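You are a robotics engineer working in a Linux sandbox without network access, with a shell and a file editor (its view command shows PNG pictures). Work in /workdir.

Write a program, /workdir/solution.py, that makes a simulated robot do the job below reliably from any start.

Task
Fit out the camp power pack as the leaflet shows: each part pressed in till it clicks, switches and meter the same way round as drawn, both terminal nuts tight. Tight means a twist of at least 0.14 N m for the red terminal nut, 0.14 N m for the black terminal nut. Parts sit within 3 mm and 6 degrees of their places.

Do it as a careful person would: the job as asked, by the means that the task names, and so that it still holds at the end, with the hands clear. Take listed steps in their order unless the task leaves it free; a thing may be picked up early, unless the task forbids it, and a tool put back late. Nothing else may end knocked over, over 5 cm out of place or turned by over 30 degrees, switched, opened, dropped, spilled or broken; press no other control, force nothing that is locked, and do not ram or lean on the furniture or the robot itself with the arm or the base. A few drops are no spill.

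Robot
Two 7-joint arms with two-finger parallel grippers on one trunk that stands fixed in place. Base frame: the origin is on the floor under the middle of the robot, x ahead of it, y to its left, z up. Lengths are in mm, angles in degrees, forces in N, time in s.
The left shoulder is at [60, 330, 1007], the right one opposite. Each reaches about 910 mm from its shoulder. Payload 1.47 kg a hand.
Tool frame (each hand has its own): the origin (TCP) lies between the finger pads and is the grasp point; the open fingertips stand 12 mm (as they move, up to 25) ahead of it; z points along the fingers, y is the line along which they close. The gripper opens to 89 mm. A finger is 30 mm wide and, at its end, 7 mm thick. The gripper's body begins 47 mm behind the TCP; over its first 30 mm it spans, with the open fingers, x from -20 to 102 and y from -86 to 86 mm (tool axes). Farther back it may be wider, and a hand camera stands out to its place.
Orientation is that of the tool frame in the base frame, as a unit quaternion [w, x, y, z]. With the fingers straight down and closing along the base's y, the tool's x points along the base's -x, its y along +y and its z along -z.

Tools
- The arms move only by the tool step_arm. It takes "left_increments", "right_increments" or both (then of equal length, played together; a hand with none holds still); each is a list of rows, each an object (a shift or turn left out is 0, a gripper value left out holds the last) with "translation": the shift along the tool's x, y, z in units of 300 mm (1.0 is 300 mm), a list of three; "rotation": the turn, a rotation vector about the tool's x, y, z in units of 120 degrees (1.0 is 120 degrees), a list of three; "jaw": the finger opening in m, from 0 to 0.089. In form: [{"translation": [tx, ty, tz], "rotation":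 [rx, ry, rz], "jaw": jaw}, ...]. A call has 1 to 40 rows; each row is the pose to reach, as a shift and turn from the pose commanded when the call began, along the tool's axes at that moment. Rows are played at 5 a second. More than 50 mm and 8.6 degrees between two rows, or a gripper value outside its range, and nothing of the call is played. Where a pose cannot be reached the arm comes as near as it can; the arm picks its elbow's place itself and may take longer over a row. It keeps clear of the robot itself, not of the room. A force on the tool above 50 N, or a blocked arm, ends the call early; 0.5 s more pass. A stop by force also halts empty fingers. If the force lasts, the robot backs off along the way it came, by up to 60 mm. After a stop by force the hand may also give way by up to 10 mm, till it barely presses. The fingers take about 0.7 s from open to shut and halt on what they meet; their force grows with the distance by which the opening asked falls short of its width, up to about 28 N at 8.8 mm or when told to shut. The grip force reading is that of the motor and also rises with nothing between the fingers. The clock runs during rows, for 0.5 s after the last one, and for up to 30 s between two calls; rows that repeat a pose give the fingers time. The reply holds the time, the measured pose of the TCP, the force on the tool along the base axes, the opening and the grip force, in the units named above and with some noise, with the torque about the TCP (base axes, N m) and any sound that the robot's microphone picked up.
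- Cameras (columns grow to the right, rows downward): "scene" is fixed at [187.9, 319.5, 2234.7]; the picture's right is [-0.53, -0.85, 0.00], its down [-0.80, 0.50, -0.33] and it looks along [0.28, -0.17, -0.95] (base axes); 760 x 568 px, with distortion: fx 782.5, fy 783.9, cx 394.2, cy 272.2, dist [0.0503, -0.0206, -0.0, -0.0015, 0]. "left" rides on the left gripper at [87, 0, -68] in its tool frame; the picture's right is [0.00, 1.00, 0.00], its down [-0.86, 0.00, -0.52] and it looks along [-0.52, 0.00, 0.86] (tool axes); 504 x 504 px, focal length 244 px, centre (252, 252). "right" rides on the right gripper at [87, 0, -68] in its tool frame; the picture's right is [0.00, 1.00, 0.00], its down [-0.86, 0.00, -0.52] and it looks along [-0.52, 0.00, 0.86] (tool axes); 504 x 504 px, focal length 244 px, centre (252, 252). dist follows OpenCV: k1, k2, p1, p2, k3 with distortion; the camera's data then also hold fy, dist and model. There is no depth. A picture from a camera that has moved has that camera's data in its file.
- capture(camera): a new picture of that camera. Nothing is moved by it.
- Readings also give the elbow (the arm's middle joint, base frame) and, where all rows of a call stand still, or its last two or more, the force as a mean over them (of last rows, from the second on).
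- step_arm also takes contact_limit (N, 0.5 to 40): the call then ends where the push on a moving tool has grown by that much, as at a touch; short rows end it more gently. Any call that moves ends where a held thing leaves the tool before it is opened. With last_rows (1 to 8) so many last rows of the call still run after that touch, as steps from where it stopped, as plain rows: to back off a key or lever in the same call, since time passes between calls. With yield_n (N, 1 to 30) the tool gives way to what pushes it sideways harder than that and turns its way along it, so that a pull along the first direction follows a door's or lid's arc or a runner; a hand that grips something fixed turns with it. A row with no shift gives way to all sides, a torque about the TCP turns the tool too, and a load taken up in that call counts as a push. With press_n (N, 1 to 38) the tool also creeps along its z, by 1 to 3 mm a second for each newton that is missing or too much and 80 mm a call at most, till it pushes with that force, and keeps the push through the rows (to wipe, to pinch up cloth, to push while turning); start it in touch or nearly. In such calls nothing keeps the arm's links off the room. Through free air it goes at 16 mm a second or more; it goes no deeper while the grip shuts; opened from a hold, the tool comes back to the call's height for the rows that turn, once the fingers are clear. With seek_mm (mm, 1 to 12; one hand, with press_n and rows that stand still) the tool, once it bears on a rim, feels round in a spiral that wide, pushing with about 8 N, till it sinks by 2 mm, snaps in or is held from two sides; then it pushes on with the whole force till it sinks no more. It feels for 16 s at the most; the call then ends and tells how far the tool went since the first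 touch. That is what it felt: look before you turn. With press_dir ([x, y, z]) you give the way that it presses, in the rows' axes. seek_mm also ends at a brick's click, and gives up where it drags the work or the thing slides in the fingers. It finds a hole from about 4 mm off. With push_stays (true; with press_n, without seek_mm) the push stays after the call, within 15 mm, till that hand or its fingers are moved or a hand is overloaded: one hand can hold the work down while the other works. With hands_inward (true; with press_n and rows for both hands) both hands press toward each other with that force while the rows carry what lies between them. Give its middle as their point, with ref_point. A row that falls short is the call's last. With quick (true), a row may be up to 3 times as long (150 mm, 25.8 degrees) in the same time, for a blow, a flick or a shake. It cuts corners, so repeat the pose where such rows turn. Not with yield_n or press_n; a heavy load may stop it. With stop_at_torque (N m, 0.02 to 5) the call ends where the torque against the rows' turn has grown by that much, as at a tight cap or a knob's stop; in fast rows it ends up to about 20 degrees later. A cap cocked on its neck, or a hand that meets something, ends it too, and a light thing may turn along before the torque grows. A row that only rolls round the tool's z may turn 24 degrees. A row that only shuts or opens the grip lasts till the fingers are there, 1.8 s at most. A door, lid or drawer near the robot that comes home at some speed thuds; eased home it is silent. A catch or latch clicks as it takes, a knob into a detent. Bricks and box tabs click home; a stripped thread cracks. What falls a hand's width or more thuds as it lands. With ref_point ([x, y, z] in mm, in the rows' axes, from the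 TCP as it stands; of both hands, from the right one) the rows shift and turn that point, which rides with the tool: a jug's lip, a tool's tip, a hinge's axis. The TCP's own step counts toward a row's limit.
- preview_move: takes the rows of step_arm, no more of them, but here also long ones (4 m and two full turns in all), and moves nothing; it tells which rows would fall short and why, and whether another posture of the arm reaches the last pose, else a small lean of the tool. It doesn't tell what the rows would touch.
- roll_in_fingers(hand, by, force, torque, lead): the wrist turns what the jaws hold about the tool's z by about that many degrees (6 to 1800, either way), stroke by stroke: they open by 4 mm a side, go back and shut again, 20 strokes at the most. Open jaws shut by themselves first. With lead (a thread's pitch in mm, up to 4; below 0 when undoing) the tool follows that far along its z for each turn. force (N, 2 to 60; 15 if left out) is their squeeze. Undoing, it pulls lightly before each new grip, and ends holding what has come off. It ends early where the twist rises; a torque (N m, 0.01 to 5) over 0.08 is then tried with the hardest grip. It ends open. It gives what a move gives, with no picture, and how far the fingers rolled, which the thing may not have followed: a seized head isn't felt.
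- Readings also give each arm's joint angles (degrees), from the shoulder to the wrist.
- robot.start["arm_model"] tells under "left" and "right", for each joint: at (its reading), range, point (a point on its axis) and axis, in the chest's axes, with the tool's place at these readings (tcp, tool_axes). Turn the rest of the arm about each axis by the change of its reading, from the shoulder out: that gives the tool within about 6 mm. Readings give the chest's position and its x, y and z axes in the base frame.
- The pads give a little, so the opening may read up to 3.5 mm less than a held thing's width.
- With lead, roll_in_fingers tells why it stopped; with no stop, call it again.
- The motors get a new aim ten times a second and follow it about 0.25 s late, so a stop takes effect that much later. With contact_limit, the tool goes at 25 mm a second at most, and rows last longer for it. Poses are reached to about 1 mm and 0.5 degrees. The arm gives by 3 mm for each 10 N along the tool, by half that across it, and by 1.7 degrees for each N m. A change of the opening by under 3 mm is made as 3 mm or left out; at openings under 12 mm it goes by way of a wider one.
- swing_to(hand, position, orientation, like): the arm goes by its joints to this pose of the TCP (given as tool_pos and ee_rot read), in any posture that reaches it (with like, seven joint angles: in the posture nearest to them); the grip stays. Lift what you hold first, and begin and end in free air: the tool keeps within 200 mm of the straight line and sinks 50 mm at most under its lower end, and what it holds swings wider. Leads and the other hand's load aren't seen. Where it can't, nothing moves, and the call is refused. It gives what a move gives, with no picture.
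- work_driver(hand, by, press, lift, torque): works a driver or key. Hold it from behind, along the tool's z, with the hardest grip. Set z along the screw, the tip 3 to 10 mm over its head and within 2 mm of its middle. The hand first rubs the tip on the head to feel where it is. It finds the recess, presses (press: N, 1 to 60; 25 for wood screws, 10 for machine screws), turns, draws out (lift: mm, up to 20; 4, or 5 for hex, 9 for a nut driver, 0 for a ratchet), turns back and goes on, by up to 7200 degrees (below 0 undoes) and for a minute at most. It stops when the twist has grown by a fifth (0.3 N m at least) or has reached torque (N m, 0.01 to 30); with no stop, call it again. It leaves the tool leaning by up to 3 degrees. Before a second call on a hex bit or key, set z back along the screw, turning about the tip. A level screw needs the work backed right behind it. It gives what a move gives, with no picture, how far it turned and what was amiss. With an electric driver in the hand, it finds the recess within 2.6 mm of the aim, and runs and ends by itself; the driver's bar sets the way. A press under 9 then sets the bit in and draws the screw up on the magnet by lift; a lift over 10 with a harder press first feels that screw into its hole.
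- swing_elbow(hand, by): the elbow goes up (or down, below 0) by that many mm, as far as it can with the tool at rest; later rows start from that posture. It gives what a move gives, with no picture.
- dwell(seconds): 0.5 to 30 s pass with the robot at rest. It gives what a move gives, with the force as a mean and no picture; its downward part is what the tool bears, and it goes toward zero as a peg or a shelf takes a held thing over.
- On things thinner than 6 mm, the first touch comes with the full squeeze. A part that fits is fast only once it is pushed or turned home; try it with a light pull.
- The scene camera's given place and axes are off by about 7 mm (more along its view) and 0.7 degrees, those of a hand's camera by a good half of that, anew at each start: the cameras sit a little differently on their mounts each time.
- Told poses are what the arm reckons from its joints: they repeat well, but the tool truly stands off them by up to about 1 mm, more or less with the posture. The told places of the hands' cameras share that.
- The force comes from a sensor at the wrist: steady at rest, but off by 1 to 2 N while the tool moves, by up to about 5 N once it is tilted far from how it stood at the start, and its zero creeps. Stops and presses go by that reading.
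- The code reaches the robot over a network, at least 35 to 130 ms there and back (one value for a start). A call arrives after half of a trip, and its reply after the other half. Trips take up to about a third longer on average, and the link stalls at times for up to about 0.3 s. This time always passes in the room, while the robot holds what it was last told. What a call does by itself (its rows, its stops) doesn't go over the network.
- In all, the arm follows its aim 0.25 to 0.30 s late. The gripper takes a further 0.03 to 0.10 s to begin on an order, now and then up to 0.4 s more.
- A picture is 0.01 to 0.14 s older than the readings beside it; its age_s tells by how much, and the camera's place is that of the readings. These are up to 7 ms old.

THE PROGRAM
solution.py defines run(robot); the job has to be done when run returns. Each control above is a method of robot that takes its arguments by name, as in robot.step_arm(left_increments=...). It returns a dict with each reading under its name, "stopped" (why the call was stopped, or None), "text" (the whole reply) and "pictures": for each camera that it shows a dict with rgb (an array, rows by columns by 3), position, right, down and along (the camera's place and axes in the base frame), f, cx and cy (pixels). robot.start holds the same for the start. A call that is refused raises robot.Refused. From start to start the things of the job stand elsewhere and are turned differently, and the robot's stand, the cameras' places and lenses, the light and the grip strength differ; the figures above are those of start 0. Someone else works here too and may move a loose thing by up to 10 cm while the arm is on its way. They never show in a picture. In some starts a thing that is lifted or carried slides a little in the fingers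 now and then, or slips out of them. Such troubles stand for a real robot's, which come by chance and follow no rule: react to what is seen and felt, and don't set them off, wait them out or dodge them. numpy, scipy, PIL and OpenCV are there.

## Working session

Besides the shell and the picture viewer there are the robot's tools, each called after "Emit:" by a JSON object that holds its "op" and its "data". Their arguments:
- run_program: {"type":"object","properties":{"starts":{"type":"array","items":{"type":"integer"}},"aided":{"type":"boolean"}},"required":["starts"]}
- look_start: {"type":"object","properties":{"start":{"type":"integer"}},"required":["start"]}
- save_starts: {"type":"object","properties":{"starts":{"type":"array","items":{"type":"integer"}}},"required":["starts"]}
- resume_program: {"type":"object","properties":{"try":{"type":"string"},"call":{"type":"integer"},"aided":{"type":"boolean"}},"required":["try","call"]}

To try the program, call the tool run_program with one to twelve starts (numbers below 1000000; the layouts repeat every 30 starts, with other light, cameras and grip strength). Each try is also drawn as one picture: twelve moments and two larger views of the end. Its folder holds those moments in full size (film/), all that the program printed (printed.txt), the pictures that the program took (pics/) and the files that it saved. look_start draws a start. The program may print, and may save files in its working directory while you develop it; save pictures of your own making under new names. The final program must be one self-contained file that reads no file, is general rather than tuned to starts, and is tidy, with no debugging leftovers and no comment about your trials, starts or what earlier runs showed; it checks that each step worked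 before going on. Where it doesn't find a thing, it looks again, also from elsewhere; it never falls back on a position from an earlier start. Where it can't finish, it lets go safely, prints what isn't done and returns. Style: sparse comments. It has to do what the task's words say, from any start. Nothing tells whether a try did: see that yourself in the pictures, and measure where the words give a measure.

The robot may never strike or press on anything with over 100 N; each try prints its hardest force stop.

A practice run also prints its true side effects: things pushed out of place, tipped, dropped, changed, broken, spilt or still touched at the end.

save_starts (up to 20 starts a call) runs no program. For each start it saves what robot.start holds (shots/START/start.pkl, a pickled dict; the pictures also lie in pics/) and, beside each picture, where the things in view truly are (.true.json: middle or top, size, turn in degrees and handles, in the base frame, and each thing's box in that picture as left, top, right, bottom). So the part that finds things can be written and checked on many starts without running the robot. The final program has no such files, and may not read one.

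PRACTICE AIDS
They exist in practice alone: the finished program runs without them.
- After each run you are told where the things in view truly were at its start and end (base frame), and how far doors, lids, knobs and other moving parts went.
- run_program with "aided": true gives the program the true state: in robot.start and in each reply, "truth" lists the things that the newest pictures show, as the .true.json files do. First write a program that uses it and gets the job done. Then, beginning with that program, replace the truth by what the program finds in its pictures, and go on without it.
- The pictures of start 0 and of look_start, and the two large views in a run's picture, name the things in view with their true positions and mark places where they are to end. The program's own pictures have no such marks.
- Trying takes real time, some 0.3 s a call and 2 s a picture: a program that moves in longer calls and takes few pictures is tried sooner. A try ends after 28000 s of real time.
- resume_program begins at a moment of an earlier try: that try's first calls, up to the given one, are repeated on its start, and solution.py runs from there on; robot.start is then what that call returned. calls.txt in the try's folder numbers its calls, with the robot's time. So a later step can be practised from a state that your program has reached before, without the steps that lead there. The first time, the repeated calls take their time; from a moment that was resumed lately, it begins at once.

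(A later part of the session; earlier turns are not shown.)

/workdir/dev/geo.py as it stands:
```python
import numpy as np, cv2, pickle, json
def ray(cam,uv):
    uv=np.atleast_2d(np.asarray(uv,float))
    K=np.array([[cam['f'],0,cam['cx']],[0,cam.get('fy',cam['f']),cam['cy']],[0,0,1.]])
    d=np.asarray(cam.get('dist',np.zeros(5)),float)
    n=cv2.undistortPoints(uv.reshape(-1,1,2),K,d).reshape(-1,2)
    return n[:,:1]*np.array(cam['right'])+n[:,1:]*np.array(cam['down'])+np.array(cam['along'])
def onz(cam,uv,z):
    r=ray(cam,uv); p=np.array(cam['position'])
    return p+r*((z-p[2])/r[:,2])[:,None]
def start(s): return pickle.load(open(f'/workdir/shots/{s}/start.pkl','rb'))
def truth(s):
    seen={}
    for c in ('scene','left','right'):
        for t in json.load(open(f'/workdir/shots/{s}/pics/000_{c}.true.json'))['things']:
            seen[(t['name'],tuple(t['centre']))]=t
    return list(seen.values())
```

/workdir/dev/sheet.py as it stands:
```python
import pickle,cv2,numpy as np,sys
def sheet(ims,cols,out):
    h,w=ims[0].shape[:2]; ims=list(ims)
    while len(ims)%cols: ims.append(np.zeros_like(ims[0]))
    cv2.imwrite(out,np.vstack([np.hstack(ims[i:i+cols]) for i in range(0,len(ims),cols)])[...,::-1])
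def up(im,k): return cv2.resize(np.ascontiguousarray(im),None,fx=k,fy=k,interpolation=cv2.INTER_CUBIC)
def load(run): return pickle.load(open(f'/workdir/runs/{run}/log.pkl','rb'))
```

View /tmp/a.png

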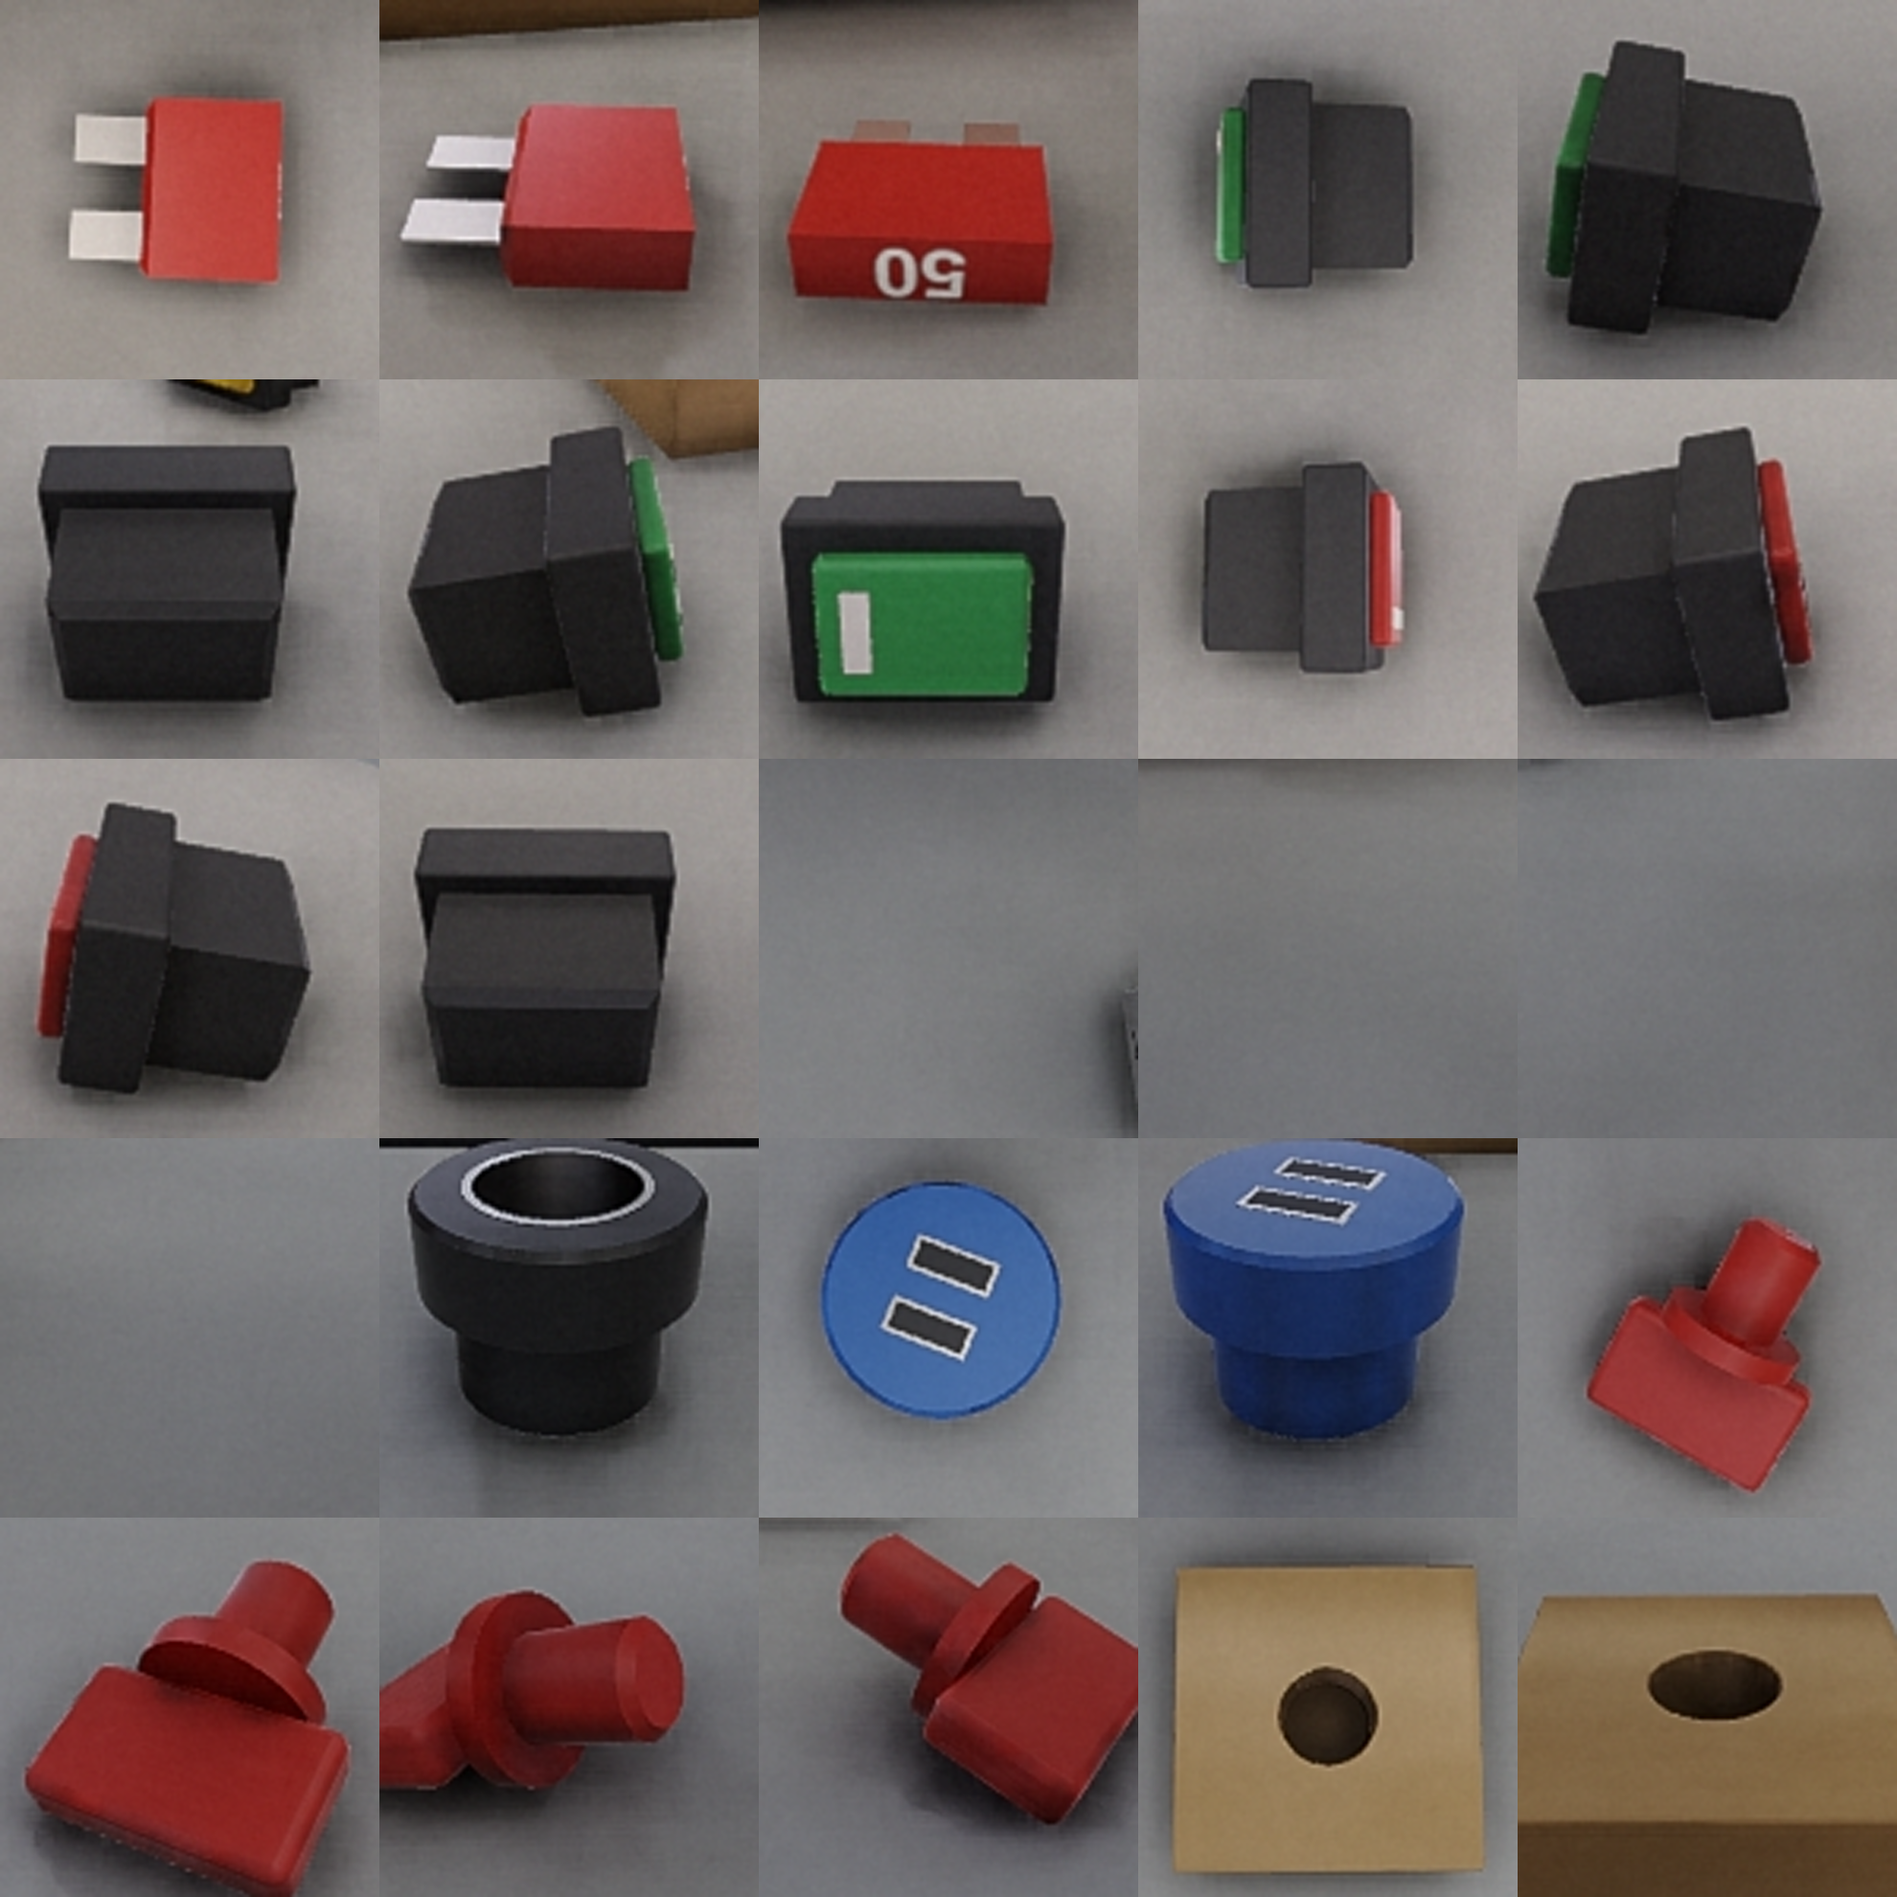

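View /tmp/b.png

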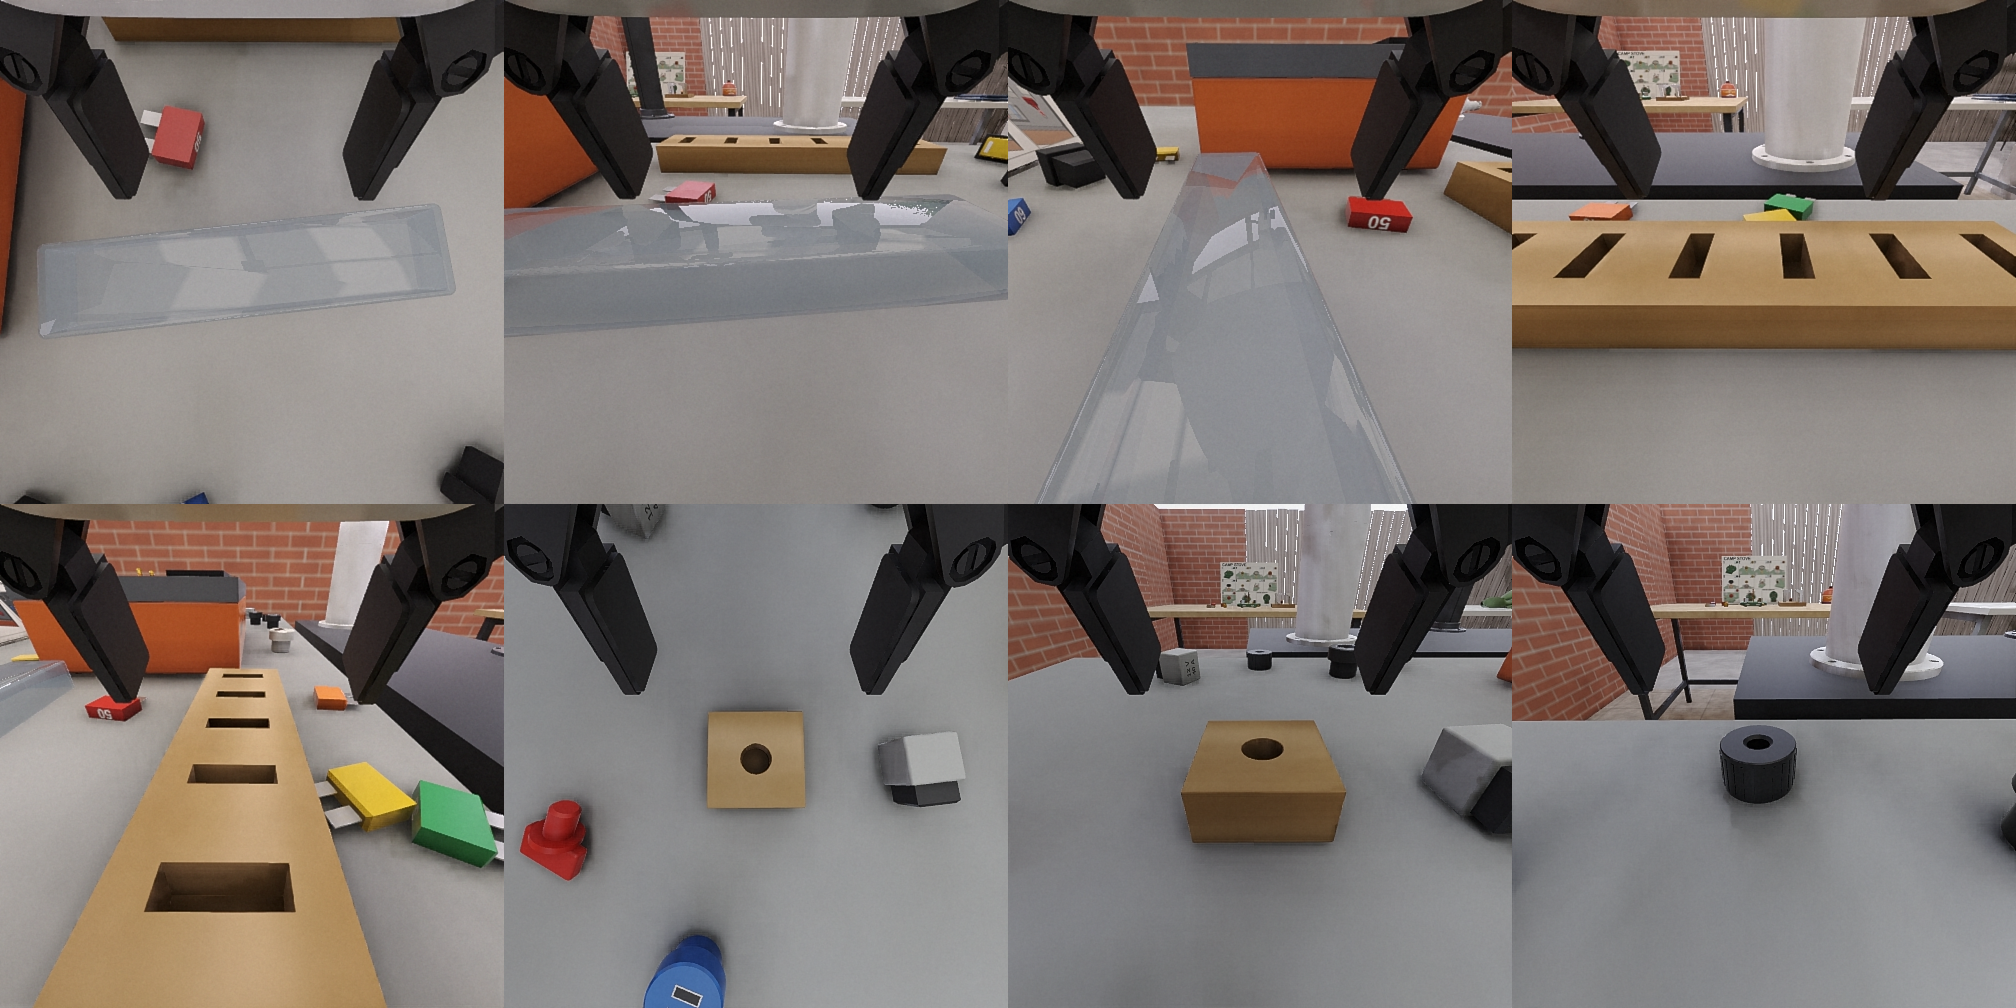

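```bash
cd /workdir/dev; cat > ortho.py <<'E'
import numpy as np,cv2
def proj(pic,P):
    d=np.asarray(P,float)-pic['position']; z=d@pic['along']
    return np.stack([pic['cx']+pic['f']*(d@pic['right'])/z,pic['cy']+pic['f']*(d@pic['down'])/z],-1)
def ortho(pic,c,z,w,h,k):
    u,v=np.meshgrid((np.arange(int(w*k))+.5)/k-w/2,(np.arange(int(h*k))+.5)/k-h/2)
    P=np.stack([c[0]-v,c[1]-u,np.full_like(u,z)],-1); m=(proj(pic,P)-.5).astype(np.float32)
    return cv2.remap(pic['rgb'],m[...,0],m[...,1],cv2.INTER_CUBIC)
E
python3 -c "
from sheet import *
from ortho import *
L=load('006_start1')
for z in (800,805,808,810,812,815,820):
    a=[cv2.cvtColor(ortho(L[i][2],(405,-50),z,300,190,2),cv2.COLOR_RGB2GRAY).astype(np.float32) for i in (0,1,2,3,10,11,12)]
    print(z,[np.round(cv2.phaseCorrelate(a[0],x)[0],1).tolist() for x in a[1:]])
im=ortho(L[2][2],(405,-50),810,360,240,5).copy()
for u in range(-180,181,20):
    cv2.line(im,((u+180)*5,0),((u+180)*5,12),(255,0,0)); cv2.putText(im,str(u),((u+180)*5-10,26),0,.5,(255,255,0))
for v in range(-120,121,20):
    cv2.line(im,(0,(v+120)*5),(12,(v+120)*5),(255,0,0)); cv2.putText(im,str(-v),(14,(v+120)*5+4),0,.5,(255,255,0))
sheet([im],1,'/tmp/a.png')
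"
```

```text
800 [[1.5, -14.8], [-14.6, -1.1], [68.7, 3.7], [-1.4, 5.9], [-20.6, -5.2], [7.6, -11.5]]
805 [[0.8, -13.5], [-13.4, -0.0], [256.1, -126.8], [-1.3, 5.8], [-19.1, -4.1], [6.3, -10.4]]
808 [[0.1, -12.7], [-12.7, 0.7], [-211.8, 0.7], [-1.2, 5.7], [-18.4, -3.6], [5.5, -9.7]]
810 [[-0.4, -12.2], [-12.1, 1.1], [-210.4, 11.4], [-1.1, 5.7], [-17.7, -3.1], [5.1, -9.2]]
812 [[-0.8, -11.6], [-11.7, 1.5], [-212.5, 1.8], [-1.0, 5.7], [-17.2, -2.7], [4.8, -8.5]]
815 [[-1.1, -10.9], [-10.7, 1.8], [-220.7, -0.0], [-2.9, 4.1], [-15.6, -1.4], [4.0, -8.0]]
820 [[-2.3, -9.6], [-9.6, 3.4], [-91.9, -6.7], [-4.9, 1.7], [-14.6, -0.5], [3.1, -6.7]]
```

View /tmp/a.png

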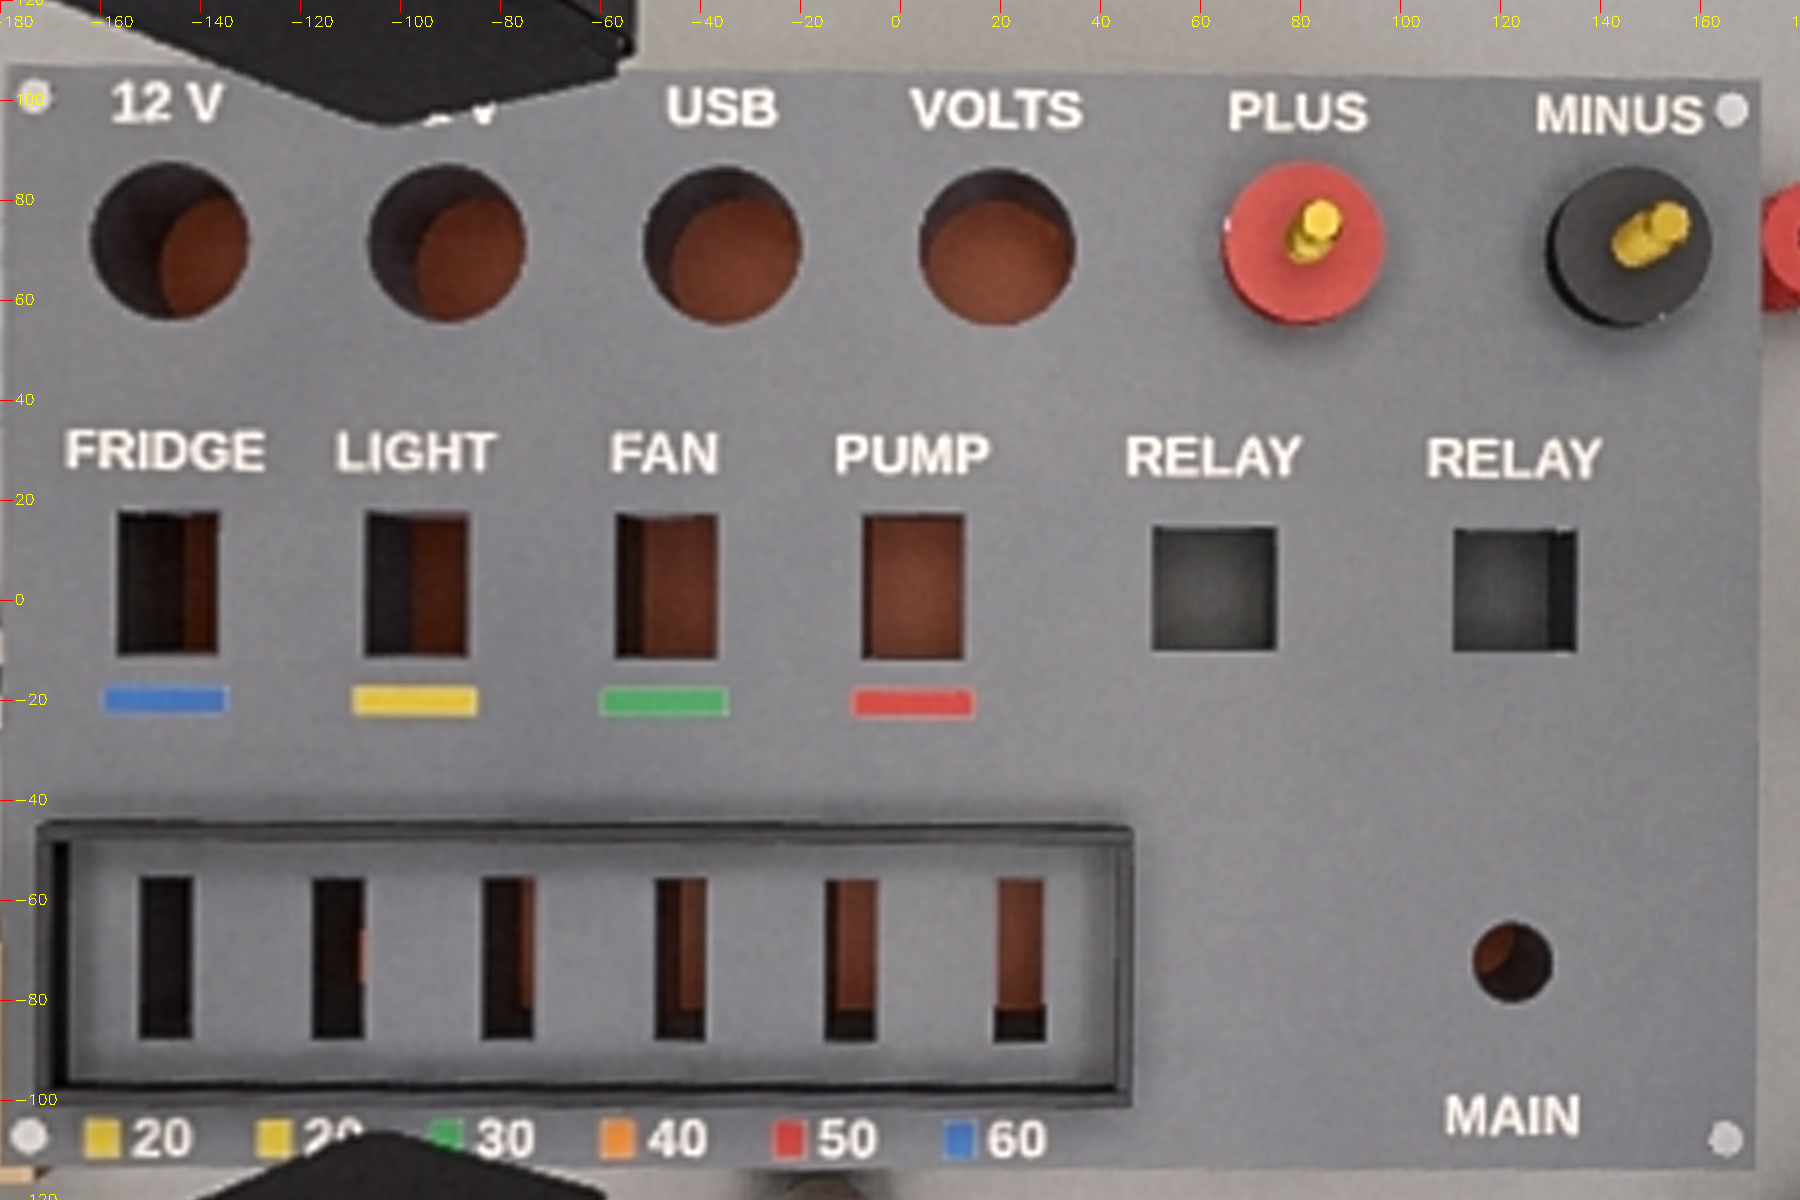

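```bash
cd /workdir/dev; cat > packmeas.py <<'E'
from sheet import *
from scipy.spatial.transform import Rotation as Rot
from scipy.optimize import least_squares
from scipy.ndimage import map_coordinates, gaussian_filter
L=load('006_start1')[:20]
F=[]
for u in(-146,-90.5,-35.5,19.5): F.append(['c',u+3.5,74.5,31.5,31.5])
for u in(-146.3,-96.5,-46.7,3): F.append(['r',u+3.5,6,20.5,29])
for u in(63,123): F.append(['r',u+3.5,6,25,25])
for u in(-146.8,-112.5,-78.3,-44,-10,24): F.append(['r',u+4,-68.5,10.5,32.5])
F.append(['c',126.5,-68.5,15.8,15.8])
for u in(-146.8,-97,-47.3,2.6): F.append(['r',u+3.5,-17,24.5,5.5])
for u in(-159.5,-125,-90.7,-56.5,-22,12): F.append(['r',u+4,-104.5,6.5,7.5])
for u in(-170,170):
    for v in(-104,103): F.append(['c',u,v,6.5,6.5])
F.append(['r',0,0,350,219])
kinds=[f[0] for f in F]; G=np.array([f[1:] for f in F],float)
def outline(k,n=24):
    if k=='c':
        a=np.arange(n)*2*np.pi/n; return np.c_[np.cos(a),np.sin(a)]*.5,np.c_[np.cos(a),np.sin(a)]
    t=np.linspace(-.3,.3,n//4); o=np.ones_like(t)*.5
    return np.vstack([np.c_[o,t],np.c_[-o,t],np.c_[t,o],np.c_[t,-o]]),np.repeat([[1,0],[-1,0],[0,1],[0,-1]],n//4,0)
U=[];N=[];I=[]
for i,k in enumerate(kinds):
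    u,n=outline(k,80 if i==len(kinds)-1 else 24);U.append(u);N.append(n);I+=[i]*len(u)
U=np.vstack(U);N=np.vstack(N).astype(float);I=np.array(I)
def world(x,G,U,I):
    p=G[I,:2]+U*G[I,2:]; c,s=np.cos(x[3]),np.sin(x[3])
    a=c*p[:,0]-s*p[:,1]; b=s*p[:,0]+c*p[:,1]
    return np.c_[x[0]+b,x[1]-a,np.full(len(p),x[2])]
def proj(k,P,x,dv=None):
    pic=L[k][2]; o=x[4:10] if L[k][1]=='left' else x[10:16]
    R=np.column_stack([pic['right'],pic['down'],pic['along']]); u,_,vt=np.linalg.svd(R);R=u@vt
    pos=pic['position']+R@o[:3]+(0 if dv is None else dv); R=R@Rot.from_rotvec(o[3:]).as_matrix()
    d=(P-pos)@R; return d[:,:2]/d[:,2:]*pic['f']+252,d[:,2]
x=np.zeros(16); x[:4]=[402,-46.5,810,0]
DV=np.zeros((20,3))
def measure(rad,ks):
    out=[]
    for k in ks:
        im=gaussian_filter(L[k][2]['rgb'].astype(float),(.6,.6,0))
        P=world(x,G,U,I); p,z=proj(k,P,x,DV[k]); T=np.c_[-N[:,1],N[:,0]]
        q,_=proj(k,world(x,G,U+T*.1/G[I,2:],I),x,DV[k]); t=q-p; t/=np.linalg.norm(t,axis=1)[:,None]; n=np.c_[t[:,1],-t[:,0]]
        qo,_=proj(k,world(x,G,U+N*.1/G[I,2:],I),x,DV[k]); n*=np.sign(((qo-p)*n).sum(1))[:,None]
        s=np.arange(-rad-.5,rad+.6,.25); S=p[:,None]+n[:,None]*s[None,:,None]-.5
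        v=np.stack([map_coordinates(im[...,c],[S[...,1],S[...,0]],order=3,mode='nearest') for c in range(3)],-1)
        g=v[:,4:]-v[:,:-4]; sc=s[2:-2]; lum=g.mean(-1)
        m=np.where((I<17)[:,None],lum*1.7,np.linalg.norm(g,axis=-1))
        j=m.argmax(1); ok=(j>0)&(j<len(sc)-1)&(m.max(1)>15)&(z>20)&(p>4).all(1)&(p<500).all(1)
        j=np.clip(j,1,len(sc)-2); r=np.arange(len(j)); a,b,c=m[r,j-1],m[r,j],m[r,j+1]
        off=sc[j]+.25*.5*(a-c)/np.minimum(a-2*b+c,-1e-6)
        ok&=~((p[:,1]>295)&(np.abs(p[:,0]-252)>80))&(p[:,1]<470)
        out.append((k,np.where(ok)[0],(p+n*off[:,None])[ok],n[ok]))
    return out
def fit(M,free,sig):
    global x,G,DV
    def unpack(v): return v[:16],(v[78:].reshape(-1,4) if free else G),v[16:76].reshape(20,3),v[76:78]
    def res(v):
        xx,GG,dv,bias=unpack(v); P=world(xx,GG,U,I); r=[]
        for k,i,q,n in M: r.append((((proj(k,P[i],xx,dv[k])[0]-q)*n).sum(1)))
        r=np.concatenate(r); r=r/np.sqrt(np.sqrt(1+(r/sig)**2))/.5
        pr=[dv.ravel()/.1,xx[[4,5,6,10,11,12]]/4,xx[[7,8,9,13,14,15]]/.01,bias]
        if free: pr+=[GG[-1,:2]*100,[(GG[0,1]-GG[3,1]+GG[4,1]-GG[9,1])*100],(GG-G).ravel()*.01]
        return np.concatenate([r]+pr)
    v=np.r_[x,DV.ravel(),0,0,G.ravel() if free else []]
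    s=least_squares(res,v,x_scale='jac',max_nfev=8); x,G,DV,_=unpack(s.x); print(len(s.fun),np.median(np.abs(s.fun))/2,np.round(x,3))
np.set_printoptions(suppress=True,linewidth=170)
for rad in(9,6,4): fit(measure(rad,[0,1,2,10,11,12]),False,1)
for rad in(6,4): fit(measure(rad,range(20)),False,1)
for rad in(4,2,1.5): fit(measure(rad,range(20)),True,.3)
print(np.round(G,2)); print(np.round(DV,2))
pickle.dump((x,G),open('/tmp/cal1.pkl','wb'))
E
time python3 packmeas.py
```

```text
3328 0.499395202776058 [404.953 -49.22  806.046   0.008  -3.91   -2.022   3.755   0.004   0.003  -0.012  -1.096  -7.488   2.988  -0.008  -0.002  -0.007]
3927 0.2886693013171736 [405.126 -49.428 805.075   0.003  -3.39   -1.841   4.524   0.006   0.001  -0.007  -0.671  -6.575   2.776  -0.002  -0.004  -0.002]
3998 0.2649519723307826 [405.079 -49.428 804.927   0.003  -3.42   -1.9     4.722   0.006   0.001  -0.007  -0.669  -6.601   2.92   -0.002  -0.005  -0.001]
4949 0.3851551755077774 [405.082 -49.709 807.637   0.001  -3.914  -1.531   2.118   0.007   0.002  -0.006  -1.218  -5.839   0.331  -0.     -0.003  -0.   ]
4906 0.3366330197386859 [405.007 -49.681 808.757   0.001  -4.008  -1.399   0.948   0.007   0.002  -0.006  -1.364  -5.752  -0.836  -0.001  -0.003  -0.   ]
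5055 0.13476233430749135 [405.676 -49.863 810.195   0.001  -3.901  -1.685   2.123   0.005   0.003  -0.006  -1.386  -5.985   0.293  -0.003  -0.002  -0.001]
4805 0.12506466196953817 [405.788 -49.842 810.516   0.001  -3.87   -1.707   2.33    0.005   0.003  -0.006  -1.396  -6.075   0.464  -0.003  -0.002  -0.001]
4721 0.12070941314912335 [405.814 -49.837 810.66    0.001  -3.834  -1.684   2.285   0.005   0.003  -0.007  -1.354  -6.136   0.421  -0.003  -0.002  -0.001]
[[-140.89   72.52   31.08   31.01]
 [ -86.65   72.54   31.06   31.08]
 [ -32.44   72.5    31.05   31.08]
 [  21.7    72.51   31.03   31.07]
 [-140.96    5.36   20.31   28.6 ]
 [ -92.1     5.39   20.18   28.77]
 [ -43.27    5.37   20.28   28.71]
 [   5.52    5.46   20.11   28.91]
 [  65.04    5.34   24.62   24.36]
 [ 124.57    5.36   24.52   24.36]
 [-141.02  -68.51   10.46   32.08]
 [-107.27  -68.53   10.21   31.81]
 [ -73.67  -68.36   10.35   32.03]
 [ -40.    -68.41   10.35   31.95]
 [  -6.34  -68.37   10.37   32.06]
 [  27.16  -68.35   10.26   32.12]
 [ 124.65  -68.29   15.89   15.72]
 [-141.41  -17.59   23.2     4.44]
 [ -92.27  -17.58   24.42    5.52]
 [ -43.53  -17.64   23.19    3.8 ]
 [   5.77  -17.47   23.07    4.15]
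 [-153.35 -103.91    6.87    7.57]
 [-120.66 -103.84    4.22    7.38]
 [ -84.05 -102.45    9.36    9.67]
 [ -50.73 -103.75    9.54    7.43]
 [ -16.44 -103.77    8.79   11.6 ]
 [  16.94 -102.47    8.83    9.05]
 [-167.45 -103.52    6.57    6.64]
 [-167.28  100.98    6.55    6.64]
 [ 167.36 -103.15    6.39    6.64]
 [ 166.95  100.71    6.71    6.87]
 [  -0.     -0.    346.51  214.48]]
[[ 0.15 -0.2  -0.01]
 [ 0.23 -0.29 -0.08]
 [ 0.39  0.06 -0.  ]
 [ 0.05 -0.01 -0.07]
 [-0.02  0.   -0.1 ]
 [ 0.09  0.22  0.08]
 [-0.06 -0.15  0.08]
 [ 0.07 -0.05  0.03]
 [ 0.   -0.01 -0.02]
 [-0.04 -0.02  0.06]
 [-0.26  0.17  0.03]
 [-0.47 -0.16 -0.21]
 [-0.02  0.16 -0.05]
 [-0.12 -0.03  0.03]
 [ 0.03 -0.02 -0.08]
 [ 0.02  0.07  0.22]
 [ 0.03  0.01 -0.  ]
 [-0.11  0.19  0.16]
 [ 0.04  0.05 -0.06]
 [-0.   -0.   -0.01]]
real	0m11.952s
user	0m18.992s
sys	0m0.236s
```

```bash
cd /workdir/dev; python3 - <<'E'
s=open('packmeas.py').read()
s=s.replace("x=np.zeros(16); x[:4]=[402,-46.5,810,0]","x,G=pickle.load(open('/tmp/cal1.pkl','rb')); G*=.922; x[2]=828; G[21:27,0]=-141.5+31*np.arange(6);G[21:27,1:]=[-95.8,6,7];G[17:21,2:]=[22.3,5]")
s=s.replace("pickle.dump((x,G),open('/tmp/cal1.pkl'","pickle.dump((x,G),open('/tmp/cal2.pkl'").replace("max_nfev=8","max_nfev=20")
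s=s.replace("for rad in(9,6,4): fit","for rad in(6,4): fit")
open('packmeas2.py','w').write(s)
E
time python3 packmeas2.py
```

```text
3874 0.22858857312767733 [405.835 -49.9   826.672  -0.001  -3.448   0.293   4.939   0.005   0.002  -0.003  -0.696  -3.965   3.108  -0.003  -0.004   0.002]
4011 0.16880326781708047 [405.791 -49.903 826.449  -0.002  -3.616   0.076   5.282   0.004   0.003  -0.003  -0.991  -4.127   3.413  -0.004  -0.003   0.003]
7496 0.2124596269460685 [405.775 -50.014 825.084   0.001  -3.356  -0.122   6.604   0.005   0.003  -0.006  -0.918  -3.771   4.903  -0.002  -0.003  -0.001]
7656 0.20814497466925075 [405.746 -50.053 825.071   0.002  -3.35   -0.061   6.645   0.005   0.003  -0.006  -0.878  -3.762   4.969  -0.002  -0.003  -0.001]
7784 0.1355538460998752 [404.688 -49.973 825.168   0.001  -3.317  -0.03    6.401   0.005   0.003  -0.007  -0.82   -3.714   4.75   -0.002  -0.003  -0.001]
7726 0.13419237553549773 [404.6   -49.978 825.161   0.001  -3.318  -0.043   6.406   0.005   0.003  -0.007  -0.831  -3.722   4.758  -0.002  -0.003  -0.001]
7726 0.13347192103265976 [404.6   -49.979 825.161   0.001  -3.314  -0.051   6.403   0.005   0.003  -0.007  -0.826  -3.716   4.765  -0.002  -0.003  -0.001]
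[[-129.92   68.05   28.78   28.77]
 [ -79.96   68.03   28.75   28.76]
 [ -30.03   68.04   28.74   28.78]
 [  19.97   68.06   28.79   28.81]
 [-130.02    6.07   18.71   26.62]
 [ -84.96    6.07   18.72   26.64]
 [ -39.98    6.06   18.75   26.76]
 [   4.99    6.09   18.74   26.67]
 [  60.02    6.09   22.81   22.76]
 [ 115.02    6.06   22.75   22.73]
 [-130.06  -61.93    9.7    29.62]
 [ -99.01  -61.98    9.64   29.46]
 [ -67.95  -61.94    9.67   29.72]
 [ -36.95  -61.91    9.63   29.54]
 [  -5.94  -61.95    9.66   29.52]
 [  25.01  -61.94    9.68   29.65]
 [ 115.05  -61.9    14.75   14.69]
 [-130.37  -15.06   21.61    4.16]
 [ -85.03  -15.06   22.26    4.99]
 [ -40.07  -15.12   21.43    3.76]
 [   5.17  -14.99   21.63    4.02]
 [-141.46  -94.81    6.36    7.19]
 [-110.12  -94.68    5.94    6.8 ]
 [ -79.09  -95.58    5.68    8.84]
 [ -47.84  -94.66    6.29    6.94]
 [ -15.2   -94.58    8.21   10.69]
 [  15.62  -93.28    8.07    8.29]
 [-154.54  -94.35    6.07    6.12]
 [-154.37   94.19    5.99    6.  ]
 [ 154.42  -94.13    5.91    6.14]
 [ 154.39   94.21    5.98    6.  ]
 [  -0.     -0.    319.91  199.88]]
[[-0.03 -0.05  0.06]
 [-0.02 -0.53 -0.1 ]
 [ 0.66  0.05  0.03]
 [ 0.67 -0.31  0.19]
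 [ 0.28 -0.11 -0.19]
 [-0.11  0.09  0.05]
 [ 0.04 -0.14 -0.24]
 [ 0.07 -0.1   0.04]
 [-0.08  0.01 -0.28]
 [ 0.09  0.01  0.11]
 [-0.15  0.24  0.22]
 [-0.34 -0.29  0.02]
 [-0.3   0.2   0.12]
 [-0.37  0.22 -0.25]
 [-0.32 -0.03 -0.34]
 [ 0.21  0.01  0.75]
 [-0.    0.01 -0.07]
 [-0.08  0.15  0.16]
 [-0.07  0.   -0.24]
 [-0.16  0.56 -0.04]]
real	0m22.907s
user	0m37.814s
sys	0m0.344s
```

```bash
cd /workdir/dev; python3 - <<'E'
from geo import *
rows=[];near=[]
for s in range(30):
    T=truth(s)
    for t in T:
        c=np.array(t['centre'][:2]); d=[np.linalg.norm(c-[60,330]),np.linalg.norm(c-[60,-330])]
        rows.append((round(min(d)),s,t['name'],t['centre'][:2],t['yaw']))
        o=sorted((np.linalg.norm(c-u['centre'][:2]),u['name']) for u in T if u is not t)[0]
        near.append((round(o[0]),s,t['name'],o[1]))
rows.sort(reverse=True)
for r in rows[:22]: print(r)
print(rows[-8:])
print(sorted(near)[:30:2]); print(np.percentile([n[0] for n in near],[5,25,50]))
E
```

```text
(850, 13, 'grey relay', [856.0, -32.0], -145.0)
(843, 15, 'green blade fuse', [863.0, 72.0], -111.0)
(843, 13, 'blue switch module', [859.0, 62.0], -27.0)
(842, 24, 'red switch module', [836.0, -2.0], -176.0)
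(842, 2, 'lighter outlet', [837.0, 5.0], -178.0)
(812, 15, 'yellow blade fuse', [872.0, 337.0], -113.0)
(809, 23, 'yellow blade fuse', [867.0, 389.0], 97.0)
(804, 0, 'lighter outlet', [851.0, -476.0], 3.0)
(792, 12, 'blue switch module', [787.0, 16.0], 164.0)
(792, 10, 'blue blade fuse', [814.0, 89.0], 165.0)
(787, 15, 'orange blade fuse', [803.0, 590.0], 79.0)
(786, 2, 'red blade fuse', [842.0, 247.0], 118.0)
(782, 27, 'lighter outlet', [838.0, -408.0], 171.0)
(780, 15, 'red switch module', [834.0, 425.0], 53.0)
(778, 22, 'lighter outlet', [826.0, -196.0], 48.0)
(772, 24, 'green blade fuse', [819.0, 190.0], -74.0)
(768, 22, 'green blade fuse', [810.0, 163.0], 44.0)
(762, 25, 'red switch module', [819.0, 402.0], 132.0)
(755, 26, 'yellow blade fuse', [798.0, 490.0], -147.0)
(744, 25, 'blue switch module', [792.0, 463.0], -37.0)
(742, 26, 'yellow blade fuse', [763.0, 568.0], 132.0)
(739, 24, 'grey relay', [799.0, -344.0], -164.0)
[(209, 14, 'yellow blade fuse', [268.0, 349.0], -150.0), (195, 1, 'yellow blade fuse', [250.0, 288.0], 18.0), (188, 1, 'lighter outlet', [243.0, -285.0], -127.0), (183, 19, 'grey relay', [241.0, -300.0], -33.0), (183, 17, 'orange blade fuse', [237.0, 283.0], -5.0), (177, 19, 'blue switch module', [225.0, 395.0], 69.0), (171, 19, 'red switch module', [231.0, 319.0], 32.0), (154, 1, 'green blade fuse', [212.0, 303.0], 151.0)]
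[(38, 8, 'orange blade fuse', 'yellow switch module'), (41, 1, 'green blade fuse', 'yellow blade fuse'), (42, 13, 'red blade fuse', 'red switch module'), (48, 8, 'blue blade fuse', 'orange blade fuse'), (52, 27, 'red switch module', 'green blade fuse'), (52, 28, 'yellow blade fuse', 'red switch module'), (54, 23, 'red switch module', 'orange blade fuse'), (55, 9, 'red switch module', 'orange blade fuse'), (56, 28, 'green switch module', 'yellow blade fuse'), (58, 17, 'yellow blade fuse', 'yellow switch module'), (58, 29, 'blue blade fuse', 'red switch module'), (59, 5, 'green blade fuse', 'yellow blade fuse'), (59, 11, 'grey relay', 'lighter outlet'), (59, 15, 'volt meter', 'yellow blade fuse'), (59, 24, 'yellow blade fuse', 'yellow blade fuse')]
[59. 74. 95.]
```

```bash
mkdir -p /workdir/src; cd /workdir/src; cat > a_geom.py <<'E'
"""Fits out the camp power pack: nuts, outlets, meter, switches, relays, fuses, cover, key."""
import itertools

import cv2
import numpy as np
from scipy import ndimage
from scipy.spatial.transform import Rotation

HANDS = ("left", "right")
EX, EY, EZ = np.eye(3)


# ---------------------------------------------------------------- geometry

def unit(v):
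    v = np.asarray(v, float)
    return v / (np.linalg.norm(v, axis=-1, keepdims=True) + 1e-12)


def rotvec(w):
    return cv2.Rodrigues(np.asarray(w, float))[0]


def rot(axis, degrees):
    return rotvec(unit(axis) * np.radians(degrees))


def turn_of(R):
    """Rotation vector of R in degrees."""
    return Rotation.from_matrix(R).as_rotvec(degrees=True)


def angle(a, b):
    return float(np.degrees(np.arccos(np.clip(unit(a) @ unit(b), -1, 1))))


def heading(v):
    return float(np.degrees(np.arctan2(v[1], v[0])))


def wrap(a):
    return (a + 180.0) % 360.0 - 180.0


def pose(R=None, p=(0, 0, 0)):
    T = np.eye(4)
    if R is not None:
        T[:3, :3] = R
    T[:3, 3] = p
    return T


def shift(x=0.0, y=0.0, z=0.0):
    return pose(None, (x, y, z))


def inv(T):
    return pose(T[:3, :3].T, -T[:3, :3].T @ T[:3, 3])


def apply(T, P):
    return np.asarray(P, float) @ T[:3, :3].T + T[:3, 3]


def gap(A, B):
    """Distance and angle between two poses."""
    cos = (np.trace(A[:3, :3].T @ B[:3, :3]) - 1) / 2
    return float(np.linalg.norm(A[:3, 3] - B[:3, 3])), float(np.degrees(np.arccos(np.clip(cos, -1, 1))))


def blend(A, B, t):
    w = turn_of(A[:3, :3].T @ B[:3, :3])
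    return pose(A[:3, :3] @ rotvec(np.radians(w) * t), A[:3, 3] + (B[:3, 3] - A[:3, 3]) * t)


def tool_axes(side, tilt=0.0):
    """Fingers down, the camera toward the heading `side`; a positive tilt raises the camera."""
    return rot(EZ, side) @ np.diag([1.0, -1.0, -1.0]) @ rot(EY, tilt)


def corners(lo, hi):
    return np.array(list(itertools.product(*zip(lo, hi))), float)


# ---------------------------------------------------------------- shapes

class Solid:
    """A convex solid lofted through rings of points; a single ring is a flat mark."""

    def __init__(self, rings, colour, smooth=False):
        rings = np.asarray(rings, float)
        self.colour, self.flat = colour, len(rings) == 1
        if self.flat:
            rings = np.array([rings[0], rings[0] + 0.04 * EZ])
        self.points = rings.reshape(-1, 3)
        count, n = rings.shape[:2]
        after = np.roll(rings, -1, 1)
        sides = unit(np.cross(after[:-1] - rings[:-1], rings[1:] - rings[:-1]))
        normals = np.vstack([sides.reshape(-1, 3), -EZ, EZ])
        anchors = np.vstack([rings[:-1].reshape(-1, 3), rings[0, 0], rings[-1, 0]])
        self.planes = np.c_[normals, (normals * anchors).sum(1)]
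        bands = np.concatenate([np.tile(-EZ, (1, n, 1)), sides, np.tile(EZ, (1, n, 1))])
        edges = []
        for k in range(1 if self.flat else 0, count):
            outer = np.tile(-EZ, (n, 1)) if self.flat else bands[k]
            sharp = np.full(n, float(k in (0, count - 1) or not smooth))
            edges.append(np.c_[rings[k], after[k], outer, bands[k + 1], sharp])
        for k in range(0 if self.flat else count - 1):
            sharp = np.full(n, float(not smooth))
            edges.append(np.c_[rings[k], rings[k + 1], sides[k], np.roll(sides[k], 1, 0), sharp])
        self.edges = np.vstack(edges)
        self.lo, self.hi = self.points.min(0), self.points.max(0)

    def entry(self, origin, directions):
        """Ray parameter at which each ray enters the solid, infinite where it misses."""
        out = np.full(len(directions), np.inf)
        to = (self.lo + self.hi) / 2 - origin
        near = to @ to - (unit(directions) @ to) ** 2 <= np.sum((self.hi - self.lo) ** 2) / 4
        if near.any():
            slope = directions[near] @ self.planes[:, :3].T
            slope[np.abs(slope) < 1e-9] = 1e-9
            t = (self.planes[:, 3] - self.planes[:, :3] @ origin) / slope
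            first = np.where(slope < 0, t, -np.inf).max(1)
            last = np.where(slope > 0, t, np.inf).min(1)
            out[near] = np.where((first < last) & (first > 0), first, np.inf)
        return out


def levels(z, chamfer):
    if np.isscalar(z):
        return [(z, 0.0)]
    low, high = chamfer
    return ([(z[0], low)] * (low > 0) + [(z[0] + low, 0.0), (z[1] - high, 0.0)]
            + [(z[1], high)] * (high > 0))


def box(sx, sy, z, colour, at=(0, 0), chamfer=(0, 0)):
    signs = np.array([(1, 1), (-1, 1), (-1, -1), (1, -1)])
    return Solid([np.c_[signs * (sx / 2 - c, sy / 2 - c) + at, np.full(4, h)]
                  for h, c in levels(z, chamfer)], colour)


def disc(d, z, colour, at=(0, 0), chamfer=(0, 0), n=32):
    a = np.arange(n) * 2 * np.pi / n
    ring = np.c_[np.cos(a), np.sin(a)] * (1 + np.pi ** 2 / (3 * n * n))
    return Solid([np.c_[ring * (d / 2 - c) + at, np.full(n, h)] for h, c in levels(z, chamfer)],
                 colour, smooth=True)


class Shape:
    """Solids with sample points along their edges."""

    def __init__(self, solids, spacing=1.6):
        self.solids = solids
        self.points = np.vstack([s.points for s in solids])
        self.lo, self.hi = self.points.min(0), self.points.max(0)
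        self.middle = (self.lo + self.hi) / 2
        self.edges = np.vstack([s.edges for s in solids])
        owner = np.concatenate([np.full(len(s.edges), i) for i, s in enumerate(solids)])
        a, b = self.edges[:, 0:3], self.edges[:, 3:6]
        length = np.linalg.norm(b - a, axis=1)
        counts = np.where(length < 2.0, length > 1.9, np.maximum(1, length // spacing)).astype(int)
        counts[(length < 2.0) & (np.abs(b - a)[:, 2] < 1e-6) & (np.arange(len(a)) % 2 == 0)] = 1
        self.edge = np.repeat(np.arange(len(a)), counts)
        t = np.concatenate([(np.arange(c) + 1) / (c + 1) for c in counts])
        self.sample = a[self.edge] + (b - a)[self.edge] * t[:, None]
        self.tangent = unit(b - a)[self.edge]
        self.faces = self.edges[self.edge, 6:12].reshape(-1, 2, 3)
        self.sharp = self.edges[self.edge, 12] > 0
        self.owner = owner[self.edge]

    def cast(self, origin, directions):
        t = np.array([s.entry(origin, directions) for s in self.solids])
        first = t.min(0)
        return first, np.where(np.isfinite(first), t.argmin(0), -1)
E
cd ../dev; python3 - <<'E'
from sheet import *
L=load('006_start1')
# colour samples relative to the table
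def show(i,pts):
    im=L[i][2]['rgb'][::-1,::-1].astype(float); tb=np.median(im[330:480,100:400].reshape(-1,3),0)
    print(L[i][0],tb,[np.round(im[y-1:y+2,x-1:x+2].mean((0,1))/tb,2).tolist() for x,y in pts])
show(20,[(260,252),(225,236)]);show(22,[(252,252),(220,280)]);show(23,[(260,252)]);show(27,[(260,275)]);show(42,[(230,252)]);show(46,[(240,275)]);show(50,[(220,230)])
g=[up(L[i][2]['rgb'][::-1,::-1][y-60:y+60,x-60:x+60],3.3) for i,x,y in [(50,410,262),(51,444,262),(44,252,252),(45,252,252),(52,252,252),(9,180,215),(9,300,180),(7,175,110),(8,350,245),(6,260,285)]]
sheet(g,5,'/tmp/a.png')
E
```

```text
fuse [144. 143. 142.] [[1.31, 0.48, 0.43], [1.39, 1.33, 1.3]]
fuse [137. 133. 132.] [[1.18, 0.28, 0.22], [0.74, 0.17, 0.15]]
switch [157. 146. 137.] [[0.38, 0.39, 0.42]]
switch [145. 141. 138.] [[0.28, 0.76, 0.41]]
usb [144. 145. 146.] [[0.61, 0.8, 1.11]]
key [136. 137. 138.] [[1.13, 0.42, 0.42]]
block [143. 143. 146.] [[1.13, 0.96, 0.72]]
```

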